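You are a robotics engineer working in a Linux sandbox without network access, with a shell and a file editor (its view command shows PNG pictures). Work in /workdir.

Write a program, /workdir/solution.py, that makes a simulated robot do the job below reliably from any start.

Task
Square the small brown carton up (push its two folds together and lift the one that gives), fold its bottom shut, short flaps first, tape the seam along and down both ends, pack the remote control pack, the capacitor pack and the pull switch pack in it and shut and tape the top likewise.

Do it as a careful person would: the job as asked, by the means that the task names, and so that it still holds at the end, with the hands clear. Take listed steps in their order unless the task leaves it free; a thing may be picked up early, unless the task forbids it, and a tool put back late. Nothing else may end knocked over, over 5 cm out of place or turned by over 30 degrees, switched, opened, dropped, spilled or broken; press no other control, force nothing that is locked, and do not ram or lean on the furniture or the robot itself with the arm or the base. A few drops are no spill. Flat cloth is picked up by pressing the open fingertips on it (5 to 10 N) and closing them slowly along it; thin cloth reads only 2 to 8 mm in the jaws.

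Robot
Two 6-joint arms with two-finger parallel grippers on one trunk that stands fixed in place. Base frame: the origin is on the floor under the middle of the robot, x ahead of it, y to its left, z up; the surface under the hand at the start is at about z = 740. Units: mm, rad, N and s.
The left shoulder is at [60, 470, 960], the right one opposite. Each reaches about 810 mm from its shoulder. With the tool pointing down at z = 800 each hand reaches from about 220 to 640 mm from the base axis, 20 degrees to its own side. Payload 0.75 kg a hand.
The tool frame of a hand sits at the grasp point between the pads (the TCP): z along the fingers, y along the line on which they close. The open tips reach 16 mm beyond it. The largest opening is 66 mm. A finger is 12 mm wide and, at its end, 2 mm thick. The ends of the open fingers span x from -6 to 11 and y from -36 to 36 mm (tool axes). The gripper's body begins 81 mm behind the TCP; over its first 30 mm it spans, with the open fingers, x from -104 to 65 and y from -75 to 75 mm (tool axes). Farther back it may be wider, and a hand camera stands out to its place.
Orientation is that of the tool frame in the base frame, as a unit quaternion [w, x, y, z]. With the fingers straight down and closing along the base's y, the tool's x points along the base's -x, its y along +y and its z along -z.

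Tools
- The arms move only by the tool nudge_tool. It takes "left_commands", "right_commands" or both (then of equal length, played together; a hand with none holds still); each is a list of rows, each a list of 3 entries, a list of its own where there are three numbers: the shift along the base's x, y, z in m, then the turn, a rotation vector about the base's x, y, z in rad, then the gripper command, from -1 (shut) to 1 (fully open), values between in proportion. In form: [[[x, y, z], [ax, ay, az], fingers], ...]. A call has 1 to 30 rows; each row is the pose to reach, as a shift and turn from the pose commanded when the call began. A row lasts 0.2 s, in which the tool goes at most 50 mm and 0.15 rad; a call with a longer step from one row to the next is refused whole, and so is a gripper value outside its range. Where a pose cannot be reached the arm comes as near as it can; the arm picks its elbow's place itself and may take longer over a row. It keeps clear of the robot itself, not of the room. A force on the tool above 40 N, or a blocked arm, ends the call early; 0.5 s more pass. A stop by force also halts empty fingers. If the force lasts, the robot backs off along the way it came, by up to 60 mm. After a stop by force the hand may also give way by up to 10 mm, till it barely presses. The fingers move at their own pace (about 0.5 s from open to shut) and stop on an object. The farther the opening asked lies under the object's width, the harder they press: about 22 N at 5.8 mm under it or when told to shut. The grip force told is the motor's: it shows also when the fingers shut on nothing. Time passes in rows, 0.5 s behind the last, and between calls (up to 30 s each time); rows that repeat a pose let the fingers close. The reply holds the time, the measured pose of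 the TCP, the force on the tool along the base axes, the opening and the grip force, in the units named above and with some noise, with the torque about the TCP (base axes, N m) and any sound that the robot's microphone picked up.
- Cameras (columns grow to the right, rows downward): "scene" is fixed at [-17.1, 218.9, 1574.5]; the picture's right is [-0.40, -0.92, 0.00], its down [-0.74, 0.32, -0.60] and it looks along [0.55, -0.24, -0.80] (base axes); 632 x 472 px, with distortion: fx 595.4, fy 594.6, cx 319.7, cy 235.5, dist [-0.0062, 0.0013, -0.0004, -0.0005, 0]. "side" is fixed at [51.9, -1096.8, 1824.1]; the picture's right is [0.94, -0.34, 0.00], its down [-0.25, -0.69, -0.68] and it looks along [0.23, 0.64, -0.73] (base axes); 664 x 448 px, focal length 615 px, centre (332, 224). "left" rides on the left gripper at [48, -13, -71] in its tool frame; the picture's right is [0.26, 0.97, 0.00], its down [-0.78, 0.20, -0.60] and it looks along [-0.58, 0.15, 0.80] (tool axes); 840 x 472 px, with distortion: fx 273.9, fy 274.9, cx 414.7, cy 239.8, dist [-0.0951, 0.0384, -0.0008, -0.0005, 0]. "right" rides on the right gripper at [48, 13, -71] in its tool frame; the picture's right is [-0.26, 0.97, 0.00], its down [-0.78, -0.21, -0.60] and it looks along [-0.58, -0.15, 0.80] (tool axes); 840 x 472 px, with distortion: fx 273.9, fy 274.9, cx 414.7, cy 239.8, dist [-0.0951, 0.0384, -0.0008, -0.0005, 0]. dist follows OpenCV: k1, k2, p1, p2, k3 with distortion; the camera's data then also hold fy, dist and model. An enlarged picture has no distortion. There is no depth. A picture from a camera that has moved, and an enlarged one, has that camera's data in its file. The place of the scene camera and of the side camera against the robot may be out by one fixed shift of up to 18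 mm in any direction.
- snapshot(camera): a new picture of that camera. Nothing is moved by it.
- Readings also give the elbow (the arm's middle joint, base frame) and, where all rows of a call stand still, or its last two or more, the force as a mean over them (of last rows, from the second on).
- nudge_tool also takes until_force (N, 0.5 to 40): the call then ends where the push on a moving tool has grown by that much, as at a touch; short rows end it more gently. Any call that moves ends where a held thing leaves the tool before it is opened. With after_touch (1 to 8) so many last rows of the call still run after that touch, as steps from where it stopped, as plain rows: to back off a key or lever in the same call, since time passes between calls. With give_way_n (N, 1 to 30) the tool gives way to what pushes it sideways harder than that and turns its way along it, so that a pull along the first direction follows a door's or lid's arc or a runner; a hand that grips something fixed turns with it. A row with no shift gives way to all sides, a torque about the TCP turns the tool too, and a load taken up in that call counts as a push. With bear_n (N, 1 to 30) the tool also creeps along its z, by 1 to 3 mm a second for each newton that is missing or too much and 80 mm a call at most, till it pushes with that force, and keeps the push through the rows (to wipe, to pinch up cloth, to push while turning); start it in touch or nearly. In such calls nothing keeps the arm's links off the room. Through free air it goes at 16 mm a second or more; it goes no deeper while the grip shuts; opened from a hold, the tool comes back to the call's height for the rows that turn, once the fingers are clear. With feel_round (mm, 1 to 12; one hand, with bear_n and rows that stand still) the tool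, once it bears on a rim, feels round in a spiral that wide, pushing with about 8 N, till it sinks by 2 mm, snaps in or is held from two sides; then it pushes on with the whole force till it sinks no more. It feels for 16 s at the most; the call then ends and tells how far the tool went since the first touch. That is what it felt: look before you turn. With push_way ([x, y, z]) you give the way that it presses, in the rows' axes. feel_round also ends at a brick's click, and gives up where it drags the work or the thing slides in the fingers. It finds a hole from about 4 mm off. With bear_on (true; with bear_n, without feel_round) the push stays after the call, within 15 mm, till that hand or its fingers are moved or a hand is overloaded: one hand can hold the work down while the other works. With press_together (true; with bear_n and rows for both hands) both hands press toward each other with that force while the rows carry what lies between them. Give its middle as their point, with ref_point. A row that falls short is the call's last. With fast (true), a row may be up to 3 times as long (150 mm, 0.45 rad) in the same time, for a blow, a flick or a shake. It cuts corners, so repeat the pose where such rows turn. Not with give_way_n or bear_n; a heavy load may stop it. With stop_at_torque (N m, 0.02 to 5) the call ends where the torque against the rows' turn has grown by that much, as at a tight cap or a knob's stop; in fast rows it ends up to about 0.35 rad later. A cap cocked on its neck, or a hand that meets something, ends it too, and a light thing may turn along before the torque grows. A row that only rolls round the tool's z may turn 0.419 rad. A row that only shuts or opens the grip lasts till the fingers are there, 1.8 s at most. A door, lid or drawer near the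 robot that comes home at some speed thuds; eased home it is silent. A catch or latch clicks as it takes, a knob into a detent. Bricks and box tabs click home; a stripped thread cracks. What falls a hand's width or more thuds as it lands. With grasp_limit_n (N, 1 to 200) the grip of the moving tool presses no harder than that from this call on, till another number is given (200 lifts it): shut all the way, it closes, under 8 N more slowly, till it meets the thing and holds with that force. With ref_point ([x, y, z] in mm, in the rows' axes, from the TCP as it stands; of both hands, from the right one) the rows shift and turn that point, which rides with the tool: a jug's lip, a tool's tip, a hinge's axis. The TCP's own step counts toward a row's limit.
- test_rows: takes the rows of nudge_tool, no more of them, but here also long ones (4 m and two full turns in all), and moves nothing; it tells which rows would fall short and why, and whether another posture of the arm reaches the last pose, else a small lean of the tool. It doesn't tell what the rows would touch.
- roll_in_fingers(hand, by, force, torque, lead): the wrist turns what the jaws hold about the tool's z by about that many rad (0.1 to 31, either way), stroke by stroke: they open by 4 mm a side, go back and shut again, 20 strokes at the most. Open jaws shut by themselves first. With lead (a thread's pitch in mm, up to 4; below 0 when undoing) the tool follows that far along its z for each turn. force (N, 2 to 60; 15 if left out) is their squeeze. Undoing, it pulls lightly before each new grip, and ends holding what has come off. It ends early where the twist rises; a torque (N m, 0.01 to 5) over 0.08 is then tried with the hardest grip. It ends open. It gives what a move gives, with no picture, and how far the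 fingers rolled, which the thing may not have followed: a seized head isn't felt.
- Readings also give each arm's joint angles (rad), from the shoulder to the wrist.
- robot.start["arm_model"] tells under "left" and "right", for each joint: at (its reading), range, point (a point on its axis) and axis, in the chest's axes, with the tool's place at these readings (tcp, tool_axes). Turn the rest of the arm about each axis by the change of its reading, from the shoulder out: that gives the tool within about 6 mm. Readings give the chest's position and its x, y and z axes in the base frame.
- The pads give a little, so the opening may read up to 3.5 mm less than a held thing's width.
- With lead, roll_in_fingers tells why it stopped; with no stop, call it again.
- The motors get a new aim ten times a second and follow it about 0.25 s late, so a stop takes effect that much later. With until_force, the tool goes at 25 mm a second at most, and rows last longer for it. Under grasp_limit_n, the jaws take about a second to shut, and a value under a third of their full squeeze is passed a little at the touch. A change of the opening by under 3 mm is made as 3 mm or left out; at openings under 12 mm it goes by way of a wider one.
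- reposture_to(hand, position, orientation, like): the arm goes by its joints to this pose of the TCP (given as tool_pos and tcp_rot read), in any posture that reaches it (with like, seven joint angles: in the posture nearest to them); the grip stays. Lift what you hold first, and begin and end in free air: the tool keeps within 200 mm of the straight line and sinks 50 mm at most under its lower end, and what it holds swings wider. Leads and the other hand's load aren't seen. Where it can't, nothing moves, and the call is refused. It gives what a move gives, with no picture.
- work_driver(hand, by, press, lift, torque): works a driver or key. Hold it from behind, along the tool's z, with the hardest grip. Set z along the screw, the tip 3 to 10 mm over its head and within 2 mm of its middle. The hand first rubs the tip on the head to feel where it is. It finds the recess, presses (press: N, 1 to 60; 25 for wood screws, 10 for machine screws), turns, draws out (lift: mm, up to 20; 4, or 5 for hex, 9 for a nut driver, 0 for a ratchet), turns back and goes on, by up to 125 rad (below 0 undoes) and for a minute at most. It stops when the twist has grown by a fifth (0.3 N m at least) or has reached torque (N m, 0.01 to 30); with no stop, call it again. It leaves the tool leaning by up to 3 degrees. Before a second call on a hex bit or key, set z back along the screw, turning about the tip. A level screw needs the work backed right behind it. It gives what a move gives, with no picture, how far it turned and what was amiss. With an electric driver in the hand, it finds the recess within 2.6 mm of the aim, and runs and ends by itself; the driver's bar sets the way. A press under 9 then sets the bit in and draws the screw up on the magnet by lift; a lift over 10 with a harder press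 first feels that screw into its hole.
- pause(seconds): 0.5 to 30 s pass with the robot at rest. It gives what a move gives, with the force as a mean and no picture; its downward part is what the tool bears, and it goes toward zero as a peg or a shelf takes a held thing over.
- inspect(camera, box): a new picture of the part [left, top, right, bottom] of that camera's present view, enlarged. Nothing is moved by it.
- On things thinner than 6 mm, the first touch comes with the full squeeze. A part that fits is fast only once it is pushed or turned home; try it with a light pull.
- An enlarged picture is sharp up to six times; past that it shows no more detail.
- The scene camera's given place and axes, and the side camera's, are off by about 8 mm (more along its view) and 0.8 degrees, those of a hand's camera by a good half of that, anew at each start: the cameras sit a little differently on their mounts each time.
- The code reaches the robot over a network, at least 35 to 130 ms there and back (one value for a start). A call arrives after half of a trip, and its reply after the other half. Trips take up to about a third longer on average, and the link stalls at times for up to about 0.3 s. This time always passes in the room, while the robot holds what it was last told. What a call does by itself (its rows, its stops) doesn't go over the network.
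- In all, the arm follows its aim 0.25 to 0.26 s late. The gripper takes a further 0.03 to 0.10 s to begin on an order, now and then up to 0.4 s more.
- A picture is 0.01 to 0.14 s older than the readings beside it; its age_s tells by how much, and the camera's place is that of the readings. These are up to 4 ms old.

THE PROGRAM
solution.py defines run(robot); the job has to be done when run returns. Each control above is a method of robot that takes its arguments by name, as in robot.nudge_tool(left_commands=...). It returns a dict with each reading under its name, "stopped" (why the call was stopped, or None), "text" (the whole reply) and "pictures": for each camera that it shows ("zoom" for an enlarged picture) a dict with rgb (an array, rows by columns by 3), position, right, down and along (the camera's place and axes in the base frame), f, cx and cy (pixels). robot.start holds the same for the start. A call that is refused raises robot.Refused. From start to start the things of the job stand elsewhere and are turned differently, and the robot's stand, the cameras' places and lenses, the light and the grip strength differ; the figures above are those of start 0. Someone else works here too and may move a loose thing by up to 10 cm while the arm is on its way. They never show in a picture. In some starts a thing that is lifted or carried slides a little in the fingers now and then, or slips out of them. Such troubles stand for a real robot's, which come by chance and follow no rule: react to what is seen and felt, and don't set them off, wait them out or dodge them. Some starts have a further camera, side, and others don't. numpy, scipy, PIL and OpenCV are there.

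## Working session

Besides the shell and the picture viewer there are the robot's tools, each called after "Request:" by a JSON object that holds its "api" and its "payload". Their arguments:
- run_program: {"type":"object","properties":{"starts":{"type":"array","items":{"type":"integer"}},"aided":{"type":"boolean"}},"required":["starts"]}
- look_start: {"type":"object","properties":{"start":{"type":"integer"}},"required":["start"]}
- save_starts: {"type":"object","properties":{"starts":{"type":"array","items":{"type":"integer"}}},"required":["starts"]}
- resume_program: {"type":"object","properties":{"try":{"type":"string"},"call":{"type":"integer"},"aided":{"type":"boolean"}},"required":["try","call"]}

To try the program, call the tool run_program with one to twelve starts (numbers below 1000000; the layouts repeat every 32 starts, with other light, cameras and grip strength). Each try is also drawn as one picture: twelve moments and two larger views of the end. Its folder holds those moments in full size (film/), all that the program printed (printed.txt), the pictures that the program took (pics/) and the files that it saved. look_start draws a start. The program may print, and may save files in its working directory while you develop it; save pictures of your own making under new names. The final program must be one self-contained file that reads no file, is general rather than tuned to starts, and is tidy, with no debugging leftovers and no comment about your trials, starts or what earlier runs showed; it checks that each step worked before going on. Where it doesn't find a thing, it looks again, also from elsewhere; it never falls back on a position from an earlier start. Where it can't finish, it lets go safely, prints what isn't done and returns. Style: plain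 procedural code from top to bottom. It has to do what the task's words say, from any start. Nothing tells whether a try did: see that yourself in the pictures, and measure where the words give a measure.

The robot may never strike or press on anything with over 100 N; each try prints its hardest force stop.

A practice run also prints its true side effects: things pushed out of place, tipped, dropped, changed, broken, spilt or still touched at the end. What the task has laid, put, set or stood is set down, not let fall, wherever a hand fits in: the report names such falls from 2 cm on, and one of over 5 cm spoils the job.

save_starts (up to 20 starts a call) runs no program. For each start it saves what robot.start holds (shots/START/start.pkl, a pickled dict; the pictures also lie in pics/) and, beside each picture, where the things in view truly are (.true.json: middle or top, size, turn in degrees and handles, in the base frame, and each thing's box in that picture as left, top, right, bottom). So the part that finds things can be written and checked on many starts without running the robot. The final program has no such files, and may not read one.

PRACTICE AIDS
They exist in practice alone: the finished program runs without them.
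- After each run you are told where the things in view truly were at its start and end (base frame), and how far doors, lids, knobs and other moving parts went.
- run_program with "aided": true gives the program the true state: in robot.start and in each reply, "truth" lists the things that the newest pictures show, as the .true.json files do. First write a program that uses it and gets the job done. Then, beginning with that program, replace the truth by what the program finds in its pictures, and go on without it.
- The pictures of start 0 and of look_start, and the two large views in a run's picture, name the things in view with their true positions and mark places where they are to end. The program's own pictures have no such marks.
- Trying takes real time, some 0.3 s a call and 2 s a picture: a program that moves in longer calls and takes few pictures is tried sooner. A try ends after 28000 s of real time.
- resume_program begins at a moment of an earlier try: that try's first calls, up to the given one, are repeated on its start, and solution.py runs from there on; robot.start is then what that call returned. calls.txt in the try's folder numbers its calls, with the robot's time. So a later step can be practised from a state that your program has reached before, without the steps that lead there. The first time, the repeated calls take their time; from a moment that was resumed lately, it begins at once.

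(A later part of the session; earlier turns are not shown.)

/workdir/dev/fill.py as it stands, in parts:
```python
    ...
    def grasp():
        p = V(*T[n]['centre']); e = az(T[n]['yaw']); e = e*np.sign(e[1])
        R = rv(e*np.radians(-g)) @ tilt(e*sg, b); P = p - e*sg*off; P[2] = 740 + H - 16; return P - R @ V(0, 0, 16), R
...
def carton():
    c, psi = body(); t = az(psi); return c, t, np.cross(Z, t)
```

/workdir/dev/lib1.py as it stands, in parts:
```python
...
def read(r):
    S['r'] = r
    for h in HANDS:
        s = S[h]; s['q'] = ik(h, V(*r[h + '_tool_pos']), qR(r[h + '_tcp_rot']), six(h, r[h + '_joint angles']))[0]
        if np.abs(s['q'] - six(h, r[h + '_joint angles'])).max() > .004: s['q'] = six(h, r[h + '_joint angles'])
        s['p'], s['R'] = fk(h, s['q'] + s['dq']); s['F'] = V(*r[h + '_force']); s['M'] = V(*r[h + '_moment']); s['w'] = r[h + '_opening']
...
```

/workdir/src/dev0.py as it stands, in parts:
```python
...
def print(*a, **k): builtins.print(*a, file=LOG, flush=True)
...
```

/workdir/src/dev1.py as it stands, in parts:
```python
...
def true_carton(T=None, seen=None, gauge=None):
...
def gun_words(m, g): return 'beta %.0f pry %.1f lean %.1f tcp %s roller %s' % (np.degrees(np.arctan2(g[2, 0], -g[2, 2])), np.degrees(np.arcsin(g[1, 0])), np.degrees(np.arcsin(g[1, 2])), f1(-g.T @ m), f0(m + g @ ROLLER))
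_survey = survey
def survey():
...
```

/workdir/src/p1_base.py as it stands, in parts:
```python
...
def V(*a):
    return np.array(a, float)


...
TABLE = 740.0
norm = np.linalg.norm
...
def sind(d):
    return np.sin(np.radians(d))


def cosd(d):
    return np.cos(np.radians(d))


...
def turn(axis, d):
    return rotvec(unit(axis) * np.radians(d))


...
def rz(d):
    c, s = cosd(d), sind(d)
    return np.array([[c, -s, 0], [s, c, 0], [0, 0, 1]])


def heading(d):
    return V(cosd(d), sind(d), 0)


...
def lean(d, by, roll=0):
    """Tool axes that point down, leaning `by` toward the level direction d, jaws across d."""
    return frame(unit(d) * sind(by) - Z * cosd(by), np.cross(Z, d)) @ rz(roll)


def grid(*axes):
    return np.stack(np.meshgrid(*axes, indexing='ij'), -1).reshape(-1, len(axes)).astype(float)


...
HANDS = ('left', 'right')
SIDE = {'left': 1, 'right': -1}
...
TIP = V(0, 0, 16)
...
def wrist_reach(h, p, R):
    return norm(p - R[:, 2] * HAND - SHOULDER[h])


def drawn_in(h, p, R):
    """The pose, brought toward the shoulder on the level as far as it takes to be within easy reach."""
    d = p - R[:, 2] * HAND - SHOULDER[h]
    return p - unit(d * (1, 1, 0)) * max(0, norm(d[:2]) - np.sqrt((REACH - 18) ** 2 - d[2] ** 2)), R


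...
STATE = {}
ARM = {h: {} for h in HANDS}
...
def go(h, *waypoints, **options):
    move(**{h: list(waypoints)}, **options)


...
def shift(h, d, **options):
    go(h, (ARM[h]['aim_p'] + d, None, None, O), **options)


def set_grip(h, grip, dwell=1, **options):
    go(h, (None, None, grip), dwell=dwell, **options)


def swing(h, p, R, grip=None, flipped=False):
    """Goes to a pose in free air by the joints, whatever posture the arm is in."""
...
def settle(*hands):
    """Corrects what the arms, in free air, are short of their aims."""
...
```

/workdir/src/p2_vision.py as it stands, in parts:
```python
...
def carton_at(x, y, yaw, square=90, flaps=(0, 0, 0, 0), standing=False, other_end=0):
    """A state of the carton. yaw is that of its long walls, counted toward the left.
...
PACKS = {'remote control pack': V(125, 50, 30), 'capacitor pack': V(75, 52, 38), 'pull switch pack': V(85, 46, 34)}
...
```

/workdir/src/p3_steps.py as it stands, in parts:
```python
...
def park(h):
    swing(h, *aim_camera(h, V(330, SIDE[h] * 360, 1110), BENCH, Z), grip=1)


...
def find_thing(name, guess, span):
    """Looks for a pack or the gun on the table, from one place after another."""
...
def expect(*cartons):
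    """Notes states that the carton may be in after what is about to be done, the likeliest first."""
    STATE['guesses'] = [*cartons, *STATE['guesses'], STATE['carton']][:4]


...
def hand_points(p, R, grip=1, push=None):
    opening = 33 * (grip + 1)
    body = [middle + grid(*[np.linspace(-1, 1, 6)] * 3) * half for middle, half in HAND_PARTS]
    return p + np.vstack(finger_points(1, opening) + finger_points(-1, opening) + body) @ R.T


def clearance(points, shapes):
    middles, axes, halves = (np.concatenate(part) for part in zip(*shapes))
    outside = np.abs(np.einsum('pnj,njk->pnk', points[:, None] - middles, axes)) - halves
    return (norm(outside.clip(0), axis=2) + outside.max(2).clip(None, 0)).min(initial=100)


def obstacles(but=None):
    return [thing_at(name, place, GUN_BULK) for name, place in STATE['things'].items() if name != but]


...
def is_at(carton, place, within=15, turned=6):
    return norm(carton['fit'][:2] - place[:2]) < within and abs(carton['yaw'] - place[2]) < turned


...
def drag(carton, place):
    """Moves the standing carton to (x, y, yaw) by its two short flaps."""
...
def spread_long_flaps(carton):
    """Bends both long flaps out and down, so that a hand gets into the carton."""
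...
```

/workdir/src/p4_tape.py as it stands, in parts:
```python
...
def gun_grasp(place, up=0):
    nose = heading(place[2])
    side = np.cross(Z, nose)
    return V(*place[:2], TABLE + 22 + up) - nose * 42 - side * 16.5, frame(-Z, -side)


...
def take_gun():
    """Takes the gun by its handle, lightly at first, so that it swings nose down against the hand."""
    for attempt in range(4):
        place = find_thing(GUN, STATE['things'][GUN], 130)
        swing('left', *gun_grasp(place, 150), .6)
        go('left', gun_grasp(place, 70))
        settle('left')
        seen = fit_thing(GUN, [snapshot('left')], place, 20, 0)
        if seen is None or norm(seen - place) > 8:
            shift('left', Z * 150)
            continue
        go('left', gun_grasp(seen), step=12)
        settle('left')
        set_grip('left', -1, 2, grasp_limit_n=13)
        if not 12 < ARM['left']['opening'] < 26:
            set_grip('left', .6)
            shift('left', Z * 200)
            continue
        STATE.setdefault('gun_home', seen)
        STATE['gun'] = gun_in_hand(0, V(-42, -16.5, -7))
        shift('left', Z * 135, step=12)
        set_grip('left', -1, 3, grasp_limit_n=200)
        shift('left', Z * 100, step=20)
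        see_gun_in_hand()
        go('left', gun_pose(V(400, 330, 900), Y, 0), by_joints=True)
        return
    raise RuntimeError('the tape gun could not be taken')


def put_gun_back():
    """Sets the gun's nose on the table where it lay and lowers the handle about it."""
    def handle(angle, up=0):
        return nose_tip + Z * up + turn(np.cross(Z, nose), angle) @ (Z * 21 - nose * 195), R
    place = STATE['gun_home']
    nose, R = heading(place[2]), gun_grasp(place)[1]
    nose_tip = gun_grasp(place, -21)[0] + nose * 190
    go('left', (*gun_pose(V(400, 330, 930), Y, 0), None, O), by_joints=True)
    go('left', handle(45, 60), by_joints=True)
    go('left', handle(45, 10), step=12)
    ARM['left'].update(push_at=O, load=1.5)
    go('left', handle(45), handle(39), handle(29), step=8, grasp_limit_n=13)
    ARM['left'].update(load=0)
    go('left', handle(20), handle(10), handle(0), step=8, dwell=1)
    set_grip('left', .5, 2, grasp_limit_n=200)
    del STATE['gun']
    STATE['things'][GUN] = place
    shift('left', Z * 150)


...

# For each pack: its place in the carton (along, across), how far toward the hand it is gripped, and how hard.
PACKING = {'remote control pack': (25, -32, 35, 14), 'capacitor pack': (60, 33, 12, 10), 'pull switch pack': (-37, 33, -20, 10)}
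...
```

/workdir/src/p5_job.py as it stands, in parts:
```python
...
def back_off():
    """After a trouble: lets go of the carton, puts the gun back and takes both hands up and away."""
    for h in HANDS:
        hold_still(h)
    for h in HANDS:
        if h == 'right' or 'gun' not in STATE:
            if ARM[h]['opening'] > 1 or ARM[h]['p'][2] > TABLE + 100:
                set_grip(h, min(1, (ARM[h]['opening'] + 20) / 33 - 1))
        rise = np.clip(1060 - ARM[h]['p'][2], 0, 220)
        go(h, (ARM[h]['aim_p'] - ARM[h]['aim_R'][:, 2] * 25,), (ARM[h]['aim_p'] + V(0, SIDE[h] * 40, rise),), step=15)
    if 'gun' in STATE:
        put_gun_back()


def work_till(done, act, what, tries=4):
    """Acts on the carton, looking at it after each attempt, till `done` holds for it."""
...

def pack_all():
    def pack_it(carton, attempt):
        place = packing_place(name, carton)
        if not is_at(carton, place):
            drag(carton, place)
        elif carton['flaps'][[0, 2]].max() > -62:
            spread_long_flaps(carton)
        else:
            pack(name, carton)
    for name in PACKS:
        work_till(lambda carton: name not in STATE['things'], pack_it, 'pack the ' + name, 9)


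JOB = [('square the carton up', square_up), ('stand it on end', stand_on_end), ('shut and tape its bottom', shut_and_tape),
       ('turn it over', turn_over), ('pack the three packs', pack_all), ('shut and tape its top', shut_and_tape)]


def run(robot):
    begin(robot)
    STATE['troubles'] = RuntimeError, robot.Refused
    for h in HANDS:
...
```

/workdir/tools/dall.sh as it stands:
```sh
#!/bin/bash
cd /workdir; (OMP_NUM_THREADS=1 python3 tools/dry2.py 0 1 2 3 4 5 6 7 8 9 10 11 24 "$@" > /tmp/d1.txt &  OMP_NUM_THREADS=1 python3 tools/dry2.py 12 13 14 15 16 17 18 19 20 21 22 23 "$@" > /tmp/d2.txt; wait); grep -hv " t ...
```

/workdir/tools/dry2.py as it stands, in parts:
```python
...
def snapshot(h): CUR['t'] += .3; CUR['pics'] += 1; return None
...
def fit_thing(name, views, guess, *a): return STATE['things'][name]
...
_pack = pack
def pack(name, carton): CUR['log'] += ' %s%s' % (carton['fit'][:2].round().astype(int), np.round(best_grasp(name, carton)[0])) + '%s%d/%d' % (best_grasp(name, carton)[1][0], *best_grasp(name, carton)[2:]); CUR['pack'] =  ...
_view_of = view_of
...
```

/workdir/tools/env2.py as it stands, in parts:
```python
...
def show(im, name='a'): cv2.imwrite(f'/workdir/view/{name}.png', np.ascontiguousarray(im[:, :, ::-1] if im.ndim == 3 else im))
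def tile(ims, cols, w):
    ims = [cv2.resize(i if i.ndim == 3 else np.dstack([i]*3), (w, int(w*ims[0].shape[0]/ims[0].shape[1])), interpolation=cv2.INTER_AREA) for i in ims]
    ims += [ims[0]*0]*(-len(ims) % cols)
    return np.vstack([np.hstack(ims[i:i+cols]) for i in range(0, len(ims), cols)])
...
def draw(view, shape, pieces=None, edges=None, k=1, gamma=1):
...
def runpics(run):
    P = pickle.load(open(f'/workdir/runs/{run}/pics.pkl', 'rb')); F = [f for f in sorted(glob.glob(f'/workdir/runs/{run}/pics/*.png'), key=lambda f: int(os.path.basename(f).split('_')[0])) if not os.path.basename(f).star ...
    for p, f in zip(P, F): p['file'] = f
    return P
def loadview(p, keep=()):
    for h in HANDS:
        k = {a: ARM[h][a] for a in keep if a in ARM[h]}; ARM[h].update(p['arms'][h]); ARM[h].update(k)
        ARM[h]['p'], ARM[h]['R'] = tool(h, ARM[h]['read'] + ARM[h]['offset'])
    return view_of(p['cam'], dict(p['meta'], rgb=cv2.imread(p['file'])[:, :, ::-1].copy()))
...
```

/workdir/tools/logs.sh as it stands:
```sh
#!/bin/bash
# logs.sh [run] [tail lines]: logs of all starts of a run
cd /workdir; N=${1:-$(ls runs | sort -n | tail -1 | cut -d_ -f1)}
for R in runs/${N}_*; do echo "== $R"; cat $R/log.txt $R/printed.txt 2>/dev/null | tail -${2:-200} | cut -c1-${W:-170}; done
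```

```bash
cd /workdir; tools/logs.sh 069 | sed 's/| off \[0, 0, 0, 0, 0, 0, 0, 0\]//; s/, / /g' | paste -sd' ' | sed 's/ \([0-9][0-9] [a-z]\)/\n\1/g; s/ ==/\n==/g' | sed 's/  */ /g' | cut -c1-200
```

```text
== runs/069_start11 survey [415 140 89] gauge [3.7 -0.5 0.4] edge 243 [-3 0 1] [2 3 -1] [2 0 0] [2 0 -1]
01 slide_flat call
38 t 59 [348 62 90] carton [352 68 92 2 0 0 0 0] False 0 dz 0 [0 0 0 0]
02 open_carton call
53 t 92 0 carton [370 -21 90 80 0 0 0 0] False 0 dz 0 [0 0 0 0]
03 quarter_turn call
75 t 146 0 90 0 0 20 carton [373 -22 91 89 0 0 0 0] True 0 dz 0 [0 0 1 0]
04 drag call
92 t 179 [338 25 42] carton [338 25 40 91 0 -1 0 0] True 0 dz 0 [0 0 0 0]
05 fold_short_flaps call 109 t 205 0 carton [338 26 41 90 0 85 0 85] True 0 dz 0 [0 0 0 0]
06 fold_long_flaps call 126 t 250 carton [337 23 41 90 90 90 90 90] True 0 dz 0 [0 -2 3 0]
07 take_gun call 139 t 276 gun beta
47 pry 0.0 lean 0.0 tcp [-46.0 -18.0 -11.0] roller [135 30 128] true beta
49 pry -0.0 lean -1.9 tcp [-43.1 -15.6 -10.5] roller [130 31 129]
08 run_tape call 156 t 306
09 put_gun_back call 171 t 347 carton [334 25 41 90 90 90 90 90] True 0 dz 0 [0 1 0 0]
10 shove call 183 t 376 [348 0 90] carton [350 1 92 90 90 90 90 90] True 0 dz 0 [0 1 0 0]
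11 quarter_turn call 192 t 394 90 0 90 0 20 carton [352 2 93 90 90 90 90 90] False 0 dz 0 [0 1 1 0]
12 quarter_turn call 209 t 429 0 -90 90 30 25 carton [354 4 93 90 1 0 1 0] True 90 dz 0 [90 90 90 90]
13 spread_long_flaps call 226 t 463 carton [353 7 97 90 -79 0 -77 0] True 90 dz 0 [90 90 90 90]
14 drag call 242 t 497 [325 10 90] carton [326 10 90 90 -79 0 -77 1] True 90 dz 0 [90 90 90 90]
15 pack call 260 t 524 remote control pack STOP 269 stopped in row 3 (left hand): the held thing left the tool; the commanded pose is now the measured o While trying to pack the remote control pack: a
16 back_off call 271 t 541 Stopped: the left arm cannot reach [ 593. 156. 1036.]. Not done: pack the three packs shut and tape its top.
17 back_off call 274 t 544 Traceback (most recent call last): File "solution.py" line 1359 in work_till act(carton attempt) ~~~^^^^^^^^^^^^^^^^^ File "solution.py" line 1416 in pack_it pack(name carto
30 p[1] + SIDE[h] * 10 965) R) drawn_in(h q + Z * 185 Q) (q + Z * 70,)) ~~^^^^^^^^^^^^^^^^^^^^^^^^^^^^^^^^^^^^^^^^^^^^^^^^^^^^^^^^^^^^^^^^^^^^^^^^^^^^^^^^^^^^^^^^^^^^^^^^^^^^^^^ File "solution.py" lin
40 rise),) step=15) ~~^^^^^^^^^^^^^^^^^^^^^^^^^^^^^^^^^^^^^^^^^^^^^^^^^^^^^^^^^^^^^^^^^^^^^^^^^^^^^^^^^^^^^^^^^^^^^^^^^^^^^^^^^^^^ File "solution.py" line 300 in go move(**{h: list(waypoints)} **optio
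40 rise),) step=15) ~~^^^^^^^^^^^^^^^^^^^^^^^^^^^^^^^^^^^^^^^^^^^^^^^^^^^^^^^^^^^^^^^^^^^^^^^^^^^^^^^^^^^^^^^^^^^^^^^^^^^^^^^^^^^^ File "solution.py" line 300 in go move(**{h: list(waypoints)} **optio
== runs/069_start23 survey [406 -37 77] gauge [2.9 0.3 0.6] edge 195 [-3 0 1] [2 1 0] [5 1 -1] [3 0 -2]
01 slide_flat call
38 t 60 [365 -28 90] carton [368 -28 91 2 0 0 0 0] False 0 dz 0 [0 0 0 0]
02 open_carton call
53 t 91 0 carton [381 -114 88 78 0 0 0 0] False 0 dz 0 [0 0 0 0]
03 open_carton call
75 t 146 1 carton [377 -132 88 93 0 0 0 0] False 0 dz 0 [0 0 0 0]
04 quarter_turn call
95 t 194 0 90 0 0 20 carton [383 -132 88 90 0 0 0 0] True 0 dz 0 [0 0 0 0]
05 drag call 112 t 227 [322 0 42] carton [322 -1 42 90 0 -1 0 1] True 0 dz 0 [0 0 0 -1]
06 fold_short_flaps call 130 t 256 0 carton [322 0 41 89 0 85 0 85] True 0 dz 0 [0 0 0 0]
07 fold_long_flaps call 147 t 301 carton [324 -3 41 90 90 91 90 91] True 0 dz 0 [0 -3 0 3]
08 take_gun call 160 t 326 gun beta
47 pry 0.0 lean 0.0 tcp [-46.0 -18.0 -11.0] roller [135 30 128] true beta
47 pry 0.3 lean -2.1 tcp [-54.0 -16.2 -16.0] roller [144 32 130]
09 run_tape call 203 t 398
10 put_gun_back call 220 t 443 carton [320 -1 41 90 90 90 90 90] True 0 dz 0 [0 1 0 0]
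11 shove call 232 t 471 [365 -80 90] carton [360 -81 91 90 90 90 90 90] True 0 dz 0 [0 0 0 0]
12 quarter_turn call 240 t 490 90 0 90 0 20 carton [360 -81 91 90 90 90 90 90] False 0 dz 0 [0 0 0 0]
13 quarter_turn call 257 t 524 0 -90 90 30 25 carton [359 -80 91 90 0 0 0 0] True 90 dz 0 [90 90 90 90]
14 drag call 274 t 558 [325 10 90] carton [327 11 90 90 0 -1 0 0] True 90 dz 0 [90 90 90 90]
15 spread_long_flaps call 291 t 585 STOP 298 stopped in row 18 (left hand): the force on the tool passed its limit at 41 N (the readings are from While trying to pack the remote control pack: an arm w
16 back_off call 300 t 603 carton [316 8 86 90 -71 -1 -54 0] True 90 dz 0 [90 90 90 90]
17 spread_long_flaps call 311 t 620 STOP 318 stopped in row 14 (left hand): the force on the tool passed its limit at 40 N (the readings are from While trying to pack the remote control pack: an arm w
18 back_off call 320 t 636 carton [309 0 82 90 -73 -1 -56 0] True 90 dz 0 [90 90 90 90]
19 drag call 331 t 654 [325 10 90] carton [324 10 90 90 -72 -1 -56 1] True 90 dz 0 [90 90 90 90]
20 spread_long_flaps call 348 t 680 STOP 355 stopped in row 14 (left hand): the force on the tool passed its limit at 41 N (the readings are from While trying to pack the remote control pack: an arm w
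21 back_off call 357 t 697 carton [315 0 86 90 -73 -1 -56 1] True 90 dz 0 [90 90 90 90]
22 spread_long_flaps call 368 t 714 STOP 375 stopped in row 14 (left hand): the force on the tool passed its limit at 40 N (the readings are from While trying to pack the remote control pack: an arm w
23 back_off call 377 t 731 carton [305 -9 81 90 -74 -1 -56 1] True 90 dz 0 [90 90 90 90]
24 drag call 388 t 748 [325 10 90] carton [326 10 90 90 -74 -2 -56 1] True 90 dz 0 [90 90 90 90]
25 spread_long_flaps call 405 t 774 STOP 412 stopped in row 14 (left hand): the force on the tool passed its limit at 40 N (the readings are from While trying to pack the remote control pack: an arm w
26 back_off call 414 t 791 carton [318 0 85 90 -74 -1 -56 1] True 90 dz 0 [90 90 90 90]
27 spread_long_flaps call 425 t 808 STOP 432 stopped in row 14 (left hand): the force on the tool passed its limit at 43 N (the readings are from While trying to pack the remote control pack: an arm w
28 back_off call 434 t 824 carton [310 -9 81 90 -75 -1 -56 1] True 90 dz 0 [90 90 90 90] Stopped: could not pack the remote control pack. Not done: pack the three packs shut and tape its top.
29 back_off call 445 t 842 END call 453 t 851 real 989
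== runs/069_start26 survey [382 37 90] gauge [3.5 -2.6 0.0] edge 195 [0 -1 1] [1 0 -2] [0 -1 3] [-1 -1 0]
01 slide_flat call
38 t 59 [370 22 90] carton [373 26 90 2 0 0 0 0] False 0 dz 0 [0 0 0 0]
02 open_carton call
53 t 89 0 carton [383 -58 88 78 0 0 0 0] False 0 dz 0 [0 0 0 0]
03 quarter_turn call
75 t 143 0 90 0 0 20 carton [384 -58 90 88 0 0 0 0] True 0 dz 0 [0 0 0 0]
04 drag call
92 t 176 [334 25 42] carton [332 27 42 90 0 -1 0 1] True 0 dz 0 [0 0 0 0]
05 fold_short_flaps call 110 t 204 0 carton [332 27 42 88 0 85 0 85] True 0 dz 0 [0 0 0 0]
06 fold_long_flaps call 127 t 249 carton [330 26 40 90 90 91 90 91] True 0 dz 0 [0 -1 0 2]
07 take_gun call 140 t 275 gun beta
47 pry 0.0 lean 0.0 tcp [-46.0 -18.0 -11.0] roller [135 30 128] true beta
50 pry -0.4 lean 2.9 tcp [-42.9 -18.1 -9.1] roller [124 29 134]
08 run_tape call 157 t 304
09 put_gun_back call 171 t 344 carton [327 29 40 90 90 90 90 90] True 0 dz 0 [0 1 0 0]
10 shove call 183 t 372 [370 -40 90] carton [367 -41 91 89 90 90 90 90] True 0 dz 0 [0 1 0 0]
11 quarter_turn call 192 t 391 90 0 90 0 20 carton [369 -40 91 90 90 90 90 90] False 0 dz 0 [0 1 0 0]
12 quarter_turn call 209 t 426 0 -90 90 30 25 carton [368 -41 92 90 1 0 0 0] True 90 dz 0 [90 90 90 90]
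13 drag call 226 t 460 [300 10 90] carton [301 11 90 90 1 0 0 0] True 90 dz 0 [90 90 90 90]
14 spread_long_flaps call 244 t 487 carton [295 12 92 90 -56 0 -54 0] True 90 dz 0 [90 90 90 90]
15 spread_long_flaps call 260 t 519 carton [287 11 92 90 -60 0 -56 0] True 90 dz 0 [90 90 90 90]
16 spread_long_flaps call 276 t 550 carton [284 10 91 90 -60 0 -56 0] True 90 dz 0 [90 90 90 90]
17 spread_long_flaps call 292 t 581 carton [279 8 91 90 -61 0 -56 0] True 90 dz 0 [90 90 90 90]
18 spread_long_flaps call 308 t 612 carton [274 6 90 90 -61 0 -56 0] True 90 dz 0 [90 90 90 90]
19 spread_long_flaps call 324 t 643 carton [271 5 90 90 -61 0 -56 0] True 90 dz 0 [90 90 90 90]
20 spread_long_flaps call 340 t 674 carton [266 4 89 90 -61 0 -56 0] True 90 dz 0 [90 90 90 90]
21 spread_long_flaps call 356 t 706 carton [263 4 88 90 -62 0 -57 0] True 90 dz 0 [90 90 90 90] Stopped: could not pack the remote control pack. Not done: pack the three packs shut and tape its top.
22 back_off call 372 t 737 END call 380 t 746 real 851
== runs/069_start6 survey [293 -65 72] gauge [0.0 0.0 0.0] edge 159 [-8 -1 1] [-4 2 2] [0 1 2] [-1 0 0]
01 slide_flat call
38 t 59 [325 22 90] carton [328 25 90 2 0 0 0 0] False 0 dz 0 [0 0 0 0]
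02 open_carton call
53 t 92 0 carton [341 -60 87 79 0 0 0 0] False 0 dz 0 [0 0 0 0]
03 quarter_turn call
75 t 147 0 90 0 0 20 carton [344 -59 88 89 0 0 0 0] True 0 dz 0 [0 0 0 0]
04 drag call
92 t 180 [334 25 42] carton [338 30 42 89 0 -1 0 1] True 0 dz 0 [0 1 0 0]
05 fold_short_flaps call 109 t 207 0 carton [340 32 42 87 -1 85 -2 85] True 0 dz 0 [0 1 0 0]
06 fold_long_flaps call 125 t 252 carton [342 30 40 90 90 91 90 91] True 0 dz 0 [0 4 0 -2]
07 take_gun call 138 t 278 gun beta
47 pry 0.0 lean 0.0 tcp [-46.0 -18.0 -11.0] roller [135 30 128] true beta
48 pry 0.7 lean -0.4 tcp [-50.7 -18.5 -15.1] roller [139 31 130]
08 run_tape call 155 t 308
09 put_gun_back call 172 t 352 carton [339 32 40 90 90 90 90 90] True 0 dz 0 [0 1 0 0]
10 shove call 184 t 381 [325 -40 90] carton [324 -40 92 89 90 90 90 90] True 0 dz 0 [0 1 0 0]
11 quarter_turn call 192 t 399 90 0 90 0 20 carton [327 -39 92 90 90 90 90 90] False 0 dz 0 [0 1 0 0]
12 quarter_turn call 209 t 433 0 -90 90 30 25 carton [329 -38 91 90 0 0 1 0] True 90 dz 0 [90 90 90 90]
13 drag call 226 t 467 [300 70 90] carton [299 71 89 90 0 -1 1 0] True 90 dz 0 [90 90 90 90]
14 spread_long_flaps call 243 t 495 carton [300 74 92 90 -56 -1 -54 0] True 90 dz 0 [90 90 90 90]
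15 spread_long_flaps call 259 t 528 carton [290 74 93 90 -59 -1 -57 0] True 90 dz 0 [90 90 90 90]
16 spread_long_flaps call 275 t 560 carton [288 72 93 90 -65 -1 -57 0] True 90 dz 0 [90 90 90 90]
17 spread_long_flaps call 291 t 592 carton [284 71 92 91 -66 -1 -57 0] True 90 dz 0 [90 90 90 90]
18 spread_long_flaps call 307 t 623 carton [280 70 92 91 -68 -1 -57 0] True 90 dz 0 [90 90 90 90]
19 spread_long_flaps call 323 t 655 carton [276 68 91 90 -68 -1 -57 0] True 90 dz 0 [90 90 90 90]
20 spread_long_flaps call 339 t 687 carton [272 66 91 90 -68 -1 -57 0] True 90 dz 0 [90 90 90 90]
21 spread_long_flaps call 355 t 718 carton [268 64 91 90 -68 -1 -57 0] True 90 dz 0 [90 90 90 90] Stopped: could not pack the remote control pack. Not done: pack the three packs shut and tape its top.
22 back_off call 371 t 750 END call 379 t 759 real 874
```

```bash
cd /workdir; grep "spread" runs/069_start23/trace.txt | head -8 | cut -c1-170; echo;  grep "spread" runs/069_start26/trace.txt | sed -n 5,10p | cut -c1-170; echo; grep "spread\| pack" runs/069_start11/trace.txt | sed -n 5,30p | cut -c1-170; grep "take_gun" runs/069_start23/trace.txt | cut -c1-80 | head -32; grep -A3 "STOP" runs/069_start11/log.txt | cut -c1-400
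```

```text
292 588 spread_long_+10 l[329 265 1033] F[4 -1 0] w0 c[327 11 90 90 0 -1 0 0] z792
293 590 spread_long_+10 l[267 19 983] F[-3 6 -1] w0 c[327 11 90 90 0 -1 0 0] z792
294 591 spread_long_+10 r[337 -260 1045] F[5 0 -1] w0 c[327 11 90 90 0 -1 0 0] z792
295 594 spread_long_+10 r[384 2 985] F[-6 -5 -1] w0 c[327 11 90 90 0 -1 0 0] z792
296 594 spread_long_+11 l[268 19 983] F[0 -1 2] w0 r[385 2 984] F[-5 -5 0] w0 c[327 11 90 90 0 -1 0 0] z792
297 596 spread_long_+13 l[268 20 908] F[2 -1 4] w0 r[384 2 909] F[0 0 4] w0 c[327 11 90 90 -1 -1 -1 0] z792
298 601 spread_long_+14 l[209 17 859] F[0 1 4] w0 r[450 -2 829] F[0 -1 1] w0 c[328 9 93 90 -128 -1 -96 0] z792
299 602 spread_long_+14 l[209 16 861] F[-1 -1 1] w0 c[328 9 93 90 -127 -1 -96 0] z792

249 496 spread_long_+11 l[243 21 981] F[1 -1 1] w0 r[361 2 983] F[1 1 1] w0 c[301 11 90 90 1 0 0 0] z792
250 498 spread_long_+13 l[243 23 908] F[0 0 4] w0 r[360 1 911] F[0 0 4] w0 c[302 11 90 90 -2 0 -1 0] z792
251 501 spread_long_+14 l[181 24 862] F[3 -3 8] w0 r[420 11 861] F[-2 1 8] w0 c[302 15 93 90 -95 0 -91 0] z792
252 508 spread_long_+15 l[180 25 861] F[1 -3 7] w0 r[420 11 860] F[-2 1 6] w0 c[302 15 93 90 -97 0 -93 0] z792
253 510 spread_long_+16 l[193 21 937] F[0 -1 -4] w0 r[413 -1 938] F[7 6 -1] w0 c[295 12 92 90 -56 0 -54 0] z792
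254 512 spread_long_+17 l[193 65 1005] F[2 -3 0] w0 r[413 -43 1004] F[2 1 -3] w0 c[295 12 92 90 -56 0 -54 0] z792

231 473 spread_long_+11 l[295 10 980] F[-1 0 2] w0 r[413 0 985] F[-3 -2 -1] w0 c[354 4 93 90 1 0 1 0] z792
232 474 spread_long_+13 l[296 12 908] F[1 0 4] w0 r[411 -1 908] F[0 1 3] w0 c[354 4 93 90 -1 0 -2 0] z792
233 479 spread_long_+14 l[231 10 830] F[-2 0 6] w0 r[473 2 827] F[3 2 6] w0 c[352 9 97 90 -131 0 -128 0] z792
234 485 spread_long_+15 l[232 10 829] F[-3 -2 5] w0 r[472 2 824] F[3 1 6] w0 c[352 9 97 90 -134 0 -129 0] z792
235 488 spread_long_+16 l[263 9 910] F[0 -1 -4] w0 r[445 -2 906] F[8 6 -2] w0 c[353 7 97 90 -79 0 -77 0] z792
236 489 spread_long_+17 l[261 51 976] F[2 -3 -2] w0 r[446 -41 976] F[5 4 -2] w0 c[353 7 97 90 -79 0 -77 0] z792
261 528 pack+6 l[588 147 995] F[-9 4 -2] w66 c[326 10 90 90 -79 0 -77 1] z792
262 530 pack+7 l[616 124 859] F[-9 5 1] w66 c[326 10 90 90 -79 0 -77 1] z792
263 530 pack+8 l[616 123 858] F[-11 4 1] w66 c[326 10 90 90 -79 0 -77 1] z792
265 533 pack+18 l[614 111 770] F[-8 4 2] w66 c[326 10 90 90 -79 0 -77 1] z792
266 534 pack+19 l[613 111 769] F[-8 5 2] w66 c[326 10 90 90 -79 0 -77 1] z792
267 535 pack+20 l[613 111 769] F[-3 1 3] w54 c[326 10 90 90 -79 0 -77 1] z792
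268 537 pack+24 l[612 113 820] F[8 -3 -4] w52 c[326 10 90 90 -79 0 -77 1] z792
269 539 pack+25 l[593 121 896] F[0 0 0] w16 c[326 10 90 90 -79 0 -77 1] z792
270 540 pack+25 l[593 121 895] F[8 -3 0] w0 c[326 10 90 90 -79 0 -77 1] z792
271 541 pack+25 r[331 -265 1048] F[2 0 1] w66 c[326 10 90 90 -79 0 -77 1] z792
161 328 take_gun+3 l[383 275 1025] F[-4 2 -2] w66 c[324 -3 41 90 90 91 90 91] z8
163 330 take_gun+3 l[377 361 1006] F[5 0 1] w66 c[323 -3 41 90 90 91 90 91] z866
165 332 take_gun+4 l[376 362 1005] F[4 0 0] w53 c[323 -3 41 90 90 91 90 91] z866
166 335 take_gun+4 l[395 228 912] F[-4 4 -1] w53 c[323 -3 41 90 90 91 90 91] z86
167 337 take_gun+5 l[396 228 832] F[2 0 2] w53 c[323 -3 41 90 90 91 90 91] z866
169 339 take_gun+11 l[392 229 762] F[2 -1 2] w53 c[323 -3 41 90 90 91 90 91] z86
170 341 take_gun+13 l[390 228 762] F[-2 0 3] w26 c[323 -3 41 90 90 91 90 91] z86
171 343 take_gun+15 l[390 228 761] F[0 -1 6] w52 c[323 -4 41 90 90 91 90 91] z86
172 345 take_gun+16 l[392 227 962] F[1 0 -4] w52 c[323 -3 41 90 90 91 90 91] z86
173 346 take_gun+3 l[393 227 963] F[2 -2 -2] w66 c[323 -3 41 90 90 91 90 91] z86
174 349 take_gun+3 l[385 275 1025] F[6 -4 1] w66 c[323 -3 41 90 90 91 90 91] z86
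176 350 take_gun+3 l[380 363 1006] F[5 0 1] w66 c[323 -3 41 90 90 91 90 91] z866
178 352 take_gun+4 l[380 363 1005] F[5 0 0] w52 c[323 -3 41 90 90 91 90 91] z866
179 356 take_gun+4 l[396 231 912] F[-5 4 0] w52 c[323 -3 41 90 90 91 90 91] z866
180 357 take_gun+5 l[395 231 832] F[2 0 2] w52 c[323 -3 41 90 90 91 90 91] z866
182 359 take_gun+11 l[393 232 762] F[1 -1 2] w52 c[323 -3 41 90 90 91 90 91] z86
183 362 take_gun+13 l[391 231 762] F[1 -1 8] w27 c[323 -3 41 90 90 91 90 91] z86
184 364 take_gun+15 l[391 231 762] F[-1 1 1] w52 c[323 -3 41 90 90 91 90 91] z86
185 366 take_gun+16 l[392 231 962] F[0 1 -3] w52 c[323 -3 41 90 90 91 90 91] z86
186 367 take_gun+3 l[392 231 963] F[1 -1 -2] w66 c[323 -3 41 90 90 91 90 91] z86
187 369 take_gun+3 l[385 278 1025] F[6 -3 1] w66 c[323 -3 41 90 90 91 90 91] z86
189 371 take_gun+3 l[380 365 1006] F[5 1 1] w66 c[322 -3 41 90 90 91 90 91] z866
191 373 take_gun+4 l[379 365 1006] F[4 0 1] w53 c[322 -3 41 90 90 91 90 91] z866
192 377 take_gun+4 l[396 234 912] F[-5 4 -1] w53 c[322 -3 41 90 90 91 90 91] z86
193 378 take_gun+5 l[395 234 833] F[1 -1 2] w53 c[322 -3 41 90 90 91 90 91] z866
195 380 take_gun+11 l[392 235 761] F[1 0 2] w53 c[322 -3 41 90 90 91 90 91] z866
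196 381 take_gun+12 l[392 235 761] F[-1 -1 9] w53 c[322 -3 41 90 90 91 90 91] z8
197 384 take_gun+13 l[393 234 762] F[-1 0 7] w22 c[322 -3 41 90 90 91 90 91] z86
198 387 take_gun+20 l[393 234 894] F[1 -1 -6] w22 c[322 -3 41 90 90 91 90 91] z8
199 388 take_gun+21 l[393 234 896] F[-1 1 -6] w22 c[322 -3 41 90 90 91 90 91] z8
200 390 take_gun+22 l[392 233 992] F[1 0 -8] w22 c[322 -3 41 90 90 91 90 91] z86
202 396 take_gun+24 l[416 296 1090] F[5 -3 -3] w22 c[322 -3 41 90 90 91 90 91] z
   STOP 269 stopped in row 3 (left hand): the held thing left the tool; the commanded pose is now the measured o
While trying to pack the remote control pack: an arm was stopped: stopped in row 3 (left hand): the held thing left the tool; the commanded pose is now the measured one
16 back_off call 271 t 541
Stopped: the left arm cannot reach [ 593.  156. 1036.]. Not done: pack the three packs, shut and tape its top.
```

```bash
cd /workdir; python3 - <<'E'
s=open('src/p4_tape.py').read()
old=s[s.index("# For each pack"):]
new='''# For each pack: its place in the carton (along, across) and how hard it may be gripped.
PACKING = {'remote control pack': (25, -32, 14), 'capacitor pack': (60, 33, 11), 'pull switch pack': (-37, 33, 11)}


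def pack_grasp(name, place, h, by, outward, skew, off):
    """A grasp across a pack, `off` from its middle, the hand leaning `by` along it and `outward` across it."""
    toward = heading(place[2] % 180)
    askew = rz(SIDE[h] * skew) @ toward
    R = turn(askew, -outward) @ lean(-SIDE[h] * askew, by)
    height = max(PACKS[name][2] - 24, 9 + 33 * sind(outward) * cosd(by))
    return V(*place[:2], TABLE + height) + SIDE[h] * toward * off - R @ TIP, R


def pack_release(name, carton, h, off):
    along, across, _ = PACKING[name]
    t = -SIDE[h] * carton['along']
    R = turn(carton['along'], 12 * np.sign(across)) @ lean(t, 22)
    return carton['middle'] + t * (along - off - 6) + carton['across'] * across, R


def best_grasp(name, carton):
    """The merit and the figures of the grasp on a pack that is best within reach and clear of all else."""
    others, options = obstacles(name) + [carton['shape']], []
    offs = {'remote control pack': (10, 22, 34), 'capacitor pack': (12,), 'pull switch pack': (-20,)}[name]
    for h in HANDS if name == 'remote control pack' else ('right',):
        for by, outward, skew, off in grid((22, 30, 37), (0, 7, 13), (0, 12), offs):
            p, R = pack_grasp(name, STATE['things'][name], h, by, outward, skew, off)
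            reach = max(wrist_reach(h, *pose) for pose in ((p, R), (p + Z * 60, R), pack_release(name, carton, h, off)))
            options.append((12 - max(0, reach - 572) / 2 - (by + 2 * outward + skew + off - offs[0] - 22) / 10,
                            h, by, outward, skew, off))
    best = (-np.inf,)
    for merit, *grasp in sorted(options, reverse=True):
        if merit > best[0]:
            p, R = pack_grasp(name, STATE['things'][name], *grasp)
            room = min(clearance(hand_points(p + Z * up, R), others) for up in (0, 30, 60, 90))
            best = max(best, (merit - max(0, 12 - room), *grasp))
    return best


def packing_place(name, carton):
    """Where the carton, its long flaps spread, leaves most room to take a pack; where it stands, if that will do."""
    def merit(place):
        spread = carton_at(*place, 90, (-77, 0, -77, 0), *carton['kind'])
        return best_grasp(name, spread)[0] - 2 * (not is_at(carton, place)) - norm(place[:2] - (335, 10)) / 60
    xs = [max(x, STATE['edge'] + 70) for x in (300, 330)]
    return max([*grid(xs, np.arange(-50, 71, 30), [90]), V(*carton['fit'][:2], 90)], key=merit)


def pack(name, carton):
    """Takes a pack from the table and sets it into the carton."""
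    place = STATE['things'][name]
    for _ in range(3):
        _, h, *grasp = best_grasp(name, carton)
        p, R = pack_grasp(name, place, h, *grasp)
        above = drawn_in(h, p + Z * 190 - R[:, 2] * 40, R)
        swing(h, *above, 1)
        go(h, drawn_in(h, p + Z * 80 - R[:, 2] * 15, R))
        settle(h)
        seen = fit_thing(name, [snapshot(h)], place, 20, 10)
        if seen is not None and norm(seen - place) < 12:
            break
        go(h, above)
        park(h)
        place = find_thing(name, place, 130)
    else:
        raise RuntimeError('the %s is not where it was seen' % name)
    p, R = pack_grasp(name, seen, h, *grasp)
    go(h, (p + Z * 40 - R[:, 2] * 8, R))
    settle(h)
    go(h, (p,), step=12)
    settle(h)
    set_grip(h, -1, 2, grasp_limit_n=PACKING[name][2])
    if ARM[h]['opening'] < PACKS[name][1] - 10:
        raise RuntimeError('the fingers missed the ' + name)
    q, Q = pack_release(name, carton, h, grasp[3])
    shift(h, Z * 60, step=12)
    go(h, drawn_in(h, V(p[0] - 30, p[1] + SIDE[h] * 10, 965), R), drawn_in(h, q + Z * 185, Q), (q + Z * 70,), step=22)
    settle(h)
    expect(carton)
    go(h, (q,), step=10)
    set_grip(h, (PACKS[name][1] + 7) / 33 - 1, 2)
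    del STATE['things'][name]
    go(h, (q + Z * 70,), drawn_in(h, q + Z * 165, Q), step=20)
'''
s=s.replace(old,new)
s=s.replace("TABLE + 22 + up) - nose * 42","TABLE + 23 + up) - nose * 43").replace("12 < ARM['left']['opening'] < 26","12 < ARM['left']['opening'] < 29").replace("gun_grasp(place, -21)","gun_grasp(place, -22)")
open('src/p4_tape.py','w').write(s)
s=open('src/p5_job.py').read()
old=s[s.index("def pack_all"):s.index("JOB = ")]
new='''def pack_all():
    def spread(carton, attempt):
        place = V(362, np.clip(carton['fit'][1], -40, 40), 90)
        if is_at(carton, place, 12):
            spread_long_flaps(carton)
        else:
            drag(carton, place)

    def pack_it(carton, attempt):
        place = packing_place(name, carton)
        if is_at(carton, place):
            pack(name, carton)
        else:
            drag(carton, place)
    work_till(lambda carton: carton['flaps'][[0, 2]].max() < -62, spread, 'spread the long flaps', 6)
    for name in PACKS:
        work_till(lambda carton: name not in STATE['things'], pack_it, 'pack the ' + name, 7)


'''
s=s.replace(old,new)
s=s.replace("""        go(h, (ARM[h]['aim_p'] - ARM[h]['aim_R'][:, 2] * 25,), (ARM[h]['aim_p'] + V(0, SIDE[h] * 40, rise),), step=15)""","""        p, R = ARM[h]['aim_p'], ARM[h]['aim_R']
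        go(h, drawn_in(h, p - R[:, 2] * 25, R), drawn_in(h, p + V(0, SIDE[h] * 40, rise), R), step=15)""")
open('src/p5_job.py','w').write(s)
s=open('tools/dry2.py').read()
s=s.replace("'%s%d/%d' %","'%s%d/%d/%d/%d' %")
open('tools/dry2.py','w').write(s)
E
tools/dall.sh pack spread drag; grep -h " time " /tmp/d1.txt /tmp/d2.txt | sed 's/time.*42. *\]//'
```

```text
pack:209 < pack_it:86                        tab 4@11 things 10@2
pack:211 < pack_it:86                        tab 4@11 things 10@2

pack:209 < pack_it:86                        tab 4@16 rD 17@20 rlim 3@20 things -0@18
pack:211 < pack_it:86                        tab 4@16 rD 17@20 rlim 3@20 things -0@18
pack:215 < pack_it:86                        rD 17@20 things 11@18
0   [362 -40]4.0r37/13/12/10 [362 -40]12.0r22/0/0/12 [362 -40]12.0r22/0/0/-20
1   [300  10]11.0r22/7/0/10 [300  10]12.0r22/0/0/12 [300  10]12.0r22/0/0/-20
2   [330  10]12.0r22/0/0/10 [330  10]7.0r22/0/0/12 [330  10]12.0r22/0/0/-20
3   [330  10]10.0r30/7/0/10 [330  10]12.0r22/0/0/12 [330  10]12.0r22/0/0/-20
4   [330  10]9.0r37/0/12/10 [330  10]9.0r22/13/0/12 [330  10]12.0r22/0/0/-20
5   [300  70]12.0r22/0/0/10 [300  70]12.0r22/0/0/12 [300  70]12.0r22/0/0/-20
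6   [330  70]7.0r30/7/0/34 [330  10]12.0r22/0/0/12 [330  10]12.0r22/0/0/-20
7   [300  10]9.0l37/0/12/10 [300  10]12.0r22/0/0/12 [300  10]12.0r22/0/0/-20
8   [330  40]10.0r30/7/0/10 [330  40]12.0r22/0/0/12 [330  40]12.0r22/0/0/-20
9   [300  10]11.0r22/0/0/10 [300  10]12.0r22/0/0/12 [300  10]12.0r22/0/0/-20
10   [300  10]9.0l37/0/12/10 [300  10]12.0r22/0/0/12 [300  10]12.0r22/0/0/-20
11   [330  10]7.0l37/13/12/10 [330  10]10.0r30/0/12/12 [330  10]12.0r22/0/0/-20
24   [300  10]9.0r37/0/12/10 [300  10]12.0r22/0/0/12 [300  10]12.0r22/0/0/-20
12   [330  40]11.0r30/0/0/10 [330  40]9.0r22/13/0/12 [330  40]12.0r22/0/0/-20
13   [362 -40]9.0r22/13/0/10 [362 -40]10.0r22/0/0/12 [362 -40]12.0r22/0/0/-20
14   [300  70]12.0r22/0/0/10 [300  70]12.0r22/0/0/12 [300  70]12.0r22/0/0/-20
15   [362 -40]11.0r30/0/0/10 [362 -40]1.0r22/0/0/12 [362 -40]12.0r22/0/0/-20
16   [300  10]8.0l37/13/0/10 [300  10]12.0r22/0/0/12 [300  10]12.0r22/0/0/-20
17   [330  10]5.0r37/13/12/22 [330  10]9.0r22/13/0/12 [330  10]12.0r22/0/0/-20
18   [330  10]4.0r37/13/12/10 [330  10]0.0r30/0/0/12 [330  10]12.0r22/0/0/-20
19   [362 -40]7.0r37/7/12/10 [362 -40]11.0r22/7/0/12 [362 -40]12.0r22/0/0/-20
20   [330  10]6.0l37/13/12/22 [330  10]0.0r37/0/12/12 [330  10]11.0r30/0/0/-20
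21   [330  10]4.0r37/13/12/22 [330  10]9.0r22/13/0/12 [330  10]12.0r22/0/0/-20
22   [300  10]6.0l37/13/0/22 [300  10]12.0r22/0/0/12 [300  10]12.0r22/0/0/-20
23   [362 -40]12.0r22/0/0/10 [362 -40]12.0r22/0/0/12 [362 -40]12.0r22/0/0/-20
```

```bash
cd /workdir; cat >> tools/env2.py <<'E'
DEV = {}
_d = open('/workdir/src/dev1.py').read(); exec(_d[:_d.index('_survey = survey')])
def looks(run):
    """groups of carton pictures: (views' records, truth, guesses)"""
    out = []
    for p in runpics(run):
        if p['tag'] != 'carton': continue
        if out and p['n'] - out[-1][-1]['n'] <= 3 and p['cam'] != out[-1][-1]['cam'] and len(out[-1]) < 2: out[-1].append(p)
        else: out.append([p])
    return out
def truth_of(g): return true_carton(g[-1]['T'], gauge=g[-1]['gauge'] if g[-1]['gauge'] is not None else O)
def views_of(g):
    STATE.update(g[-1]['state']); return [loadview(p) for p in g]
E
python3 - <<'E'
exec(open('tools/env2.py').read())
L = looks('069_start11'); ims=[]
for g in L:
    if g[0]['step'] in ('slide_flat','drag') and len(ims)!=14: continue
    t = truth_of(g); print(g[0]['n'], g[0]['step'], len(g), t['fit'].round())
    for v in views_of(g): ims.append(draw(v, t['shape'])[:, 100:740])
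show(tile(ims[:16], 4, 480))
E
```

```text
72 open_carton 2 [370. -21.  90.  80.   0.  -0.   0.   0.]
89 quarter_turn 2 [373. -22.  91.  89.   0.  -0.   0.   0.]
123 fold_short_flaps 2 [338.  26.  41.  90.   0.  85.   0.  85.]
139 fold_long_flaps 1 [337.  23.  41.  90.  90.  90.  90.  90.]
181 put_gun_back 2 [334.  25.  41.  90.  90.  90.  90.  90.]
190 shove 2 [350.   1.  92.  90.  90.  90.  90.  90.]
206 quarter_turn 2 [352.   2.  93.  90.  90.  90.  90.  90.]
223 quarter_turn 2 [354.   4.  93.  90.   1.  -0.   1.   0.]
239 spread_long_flaps 2 [353.   7.  97.  90. -79.  -0. -77.   0.]
```

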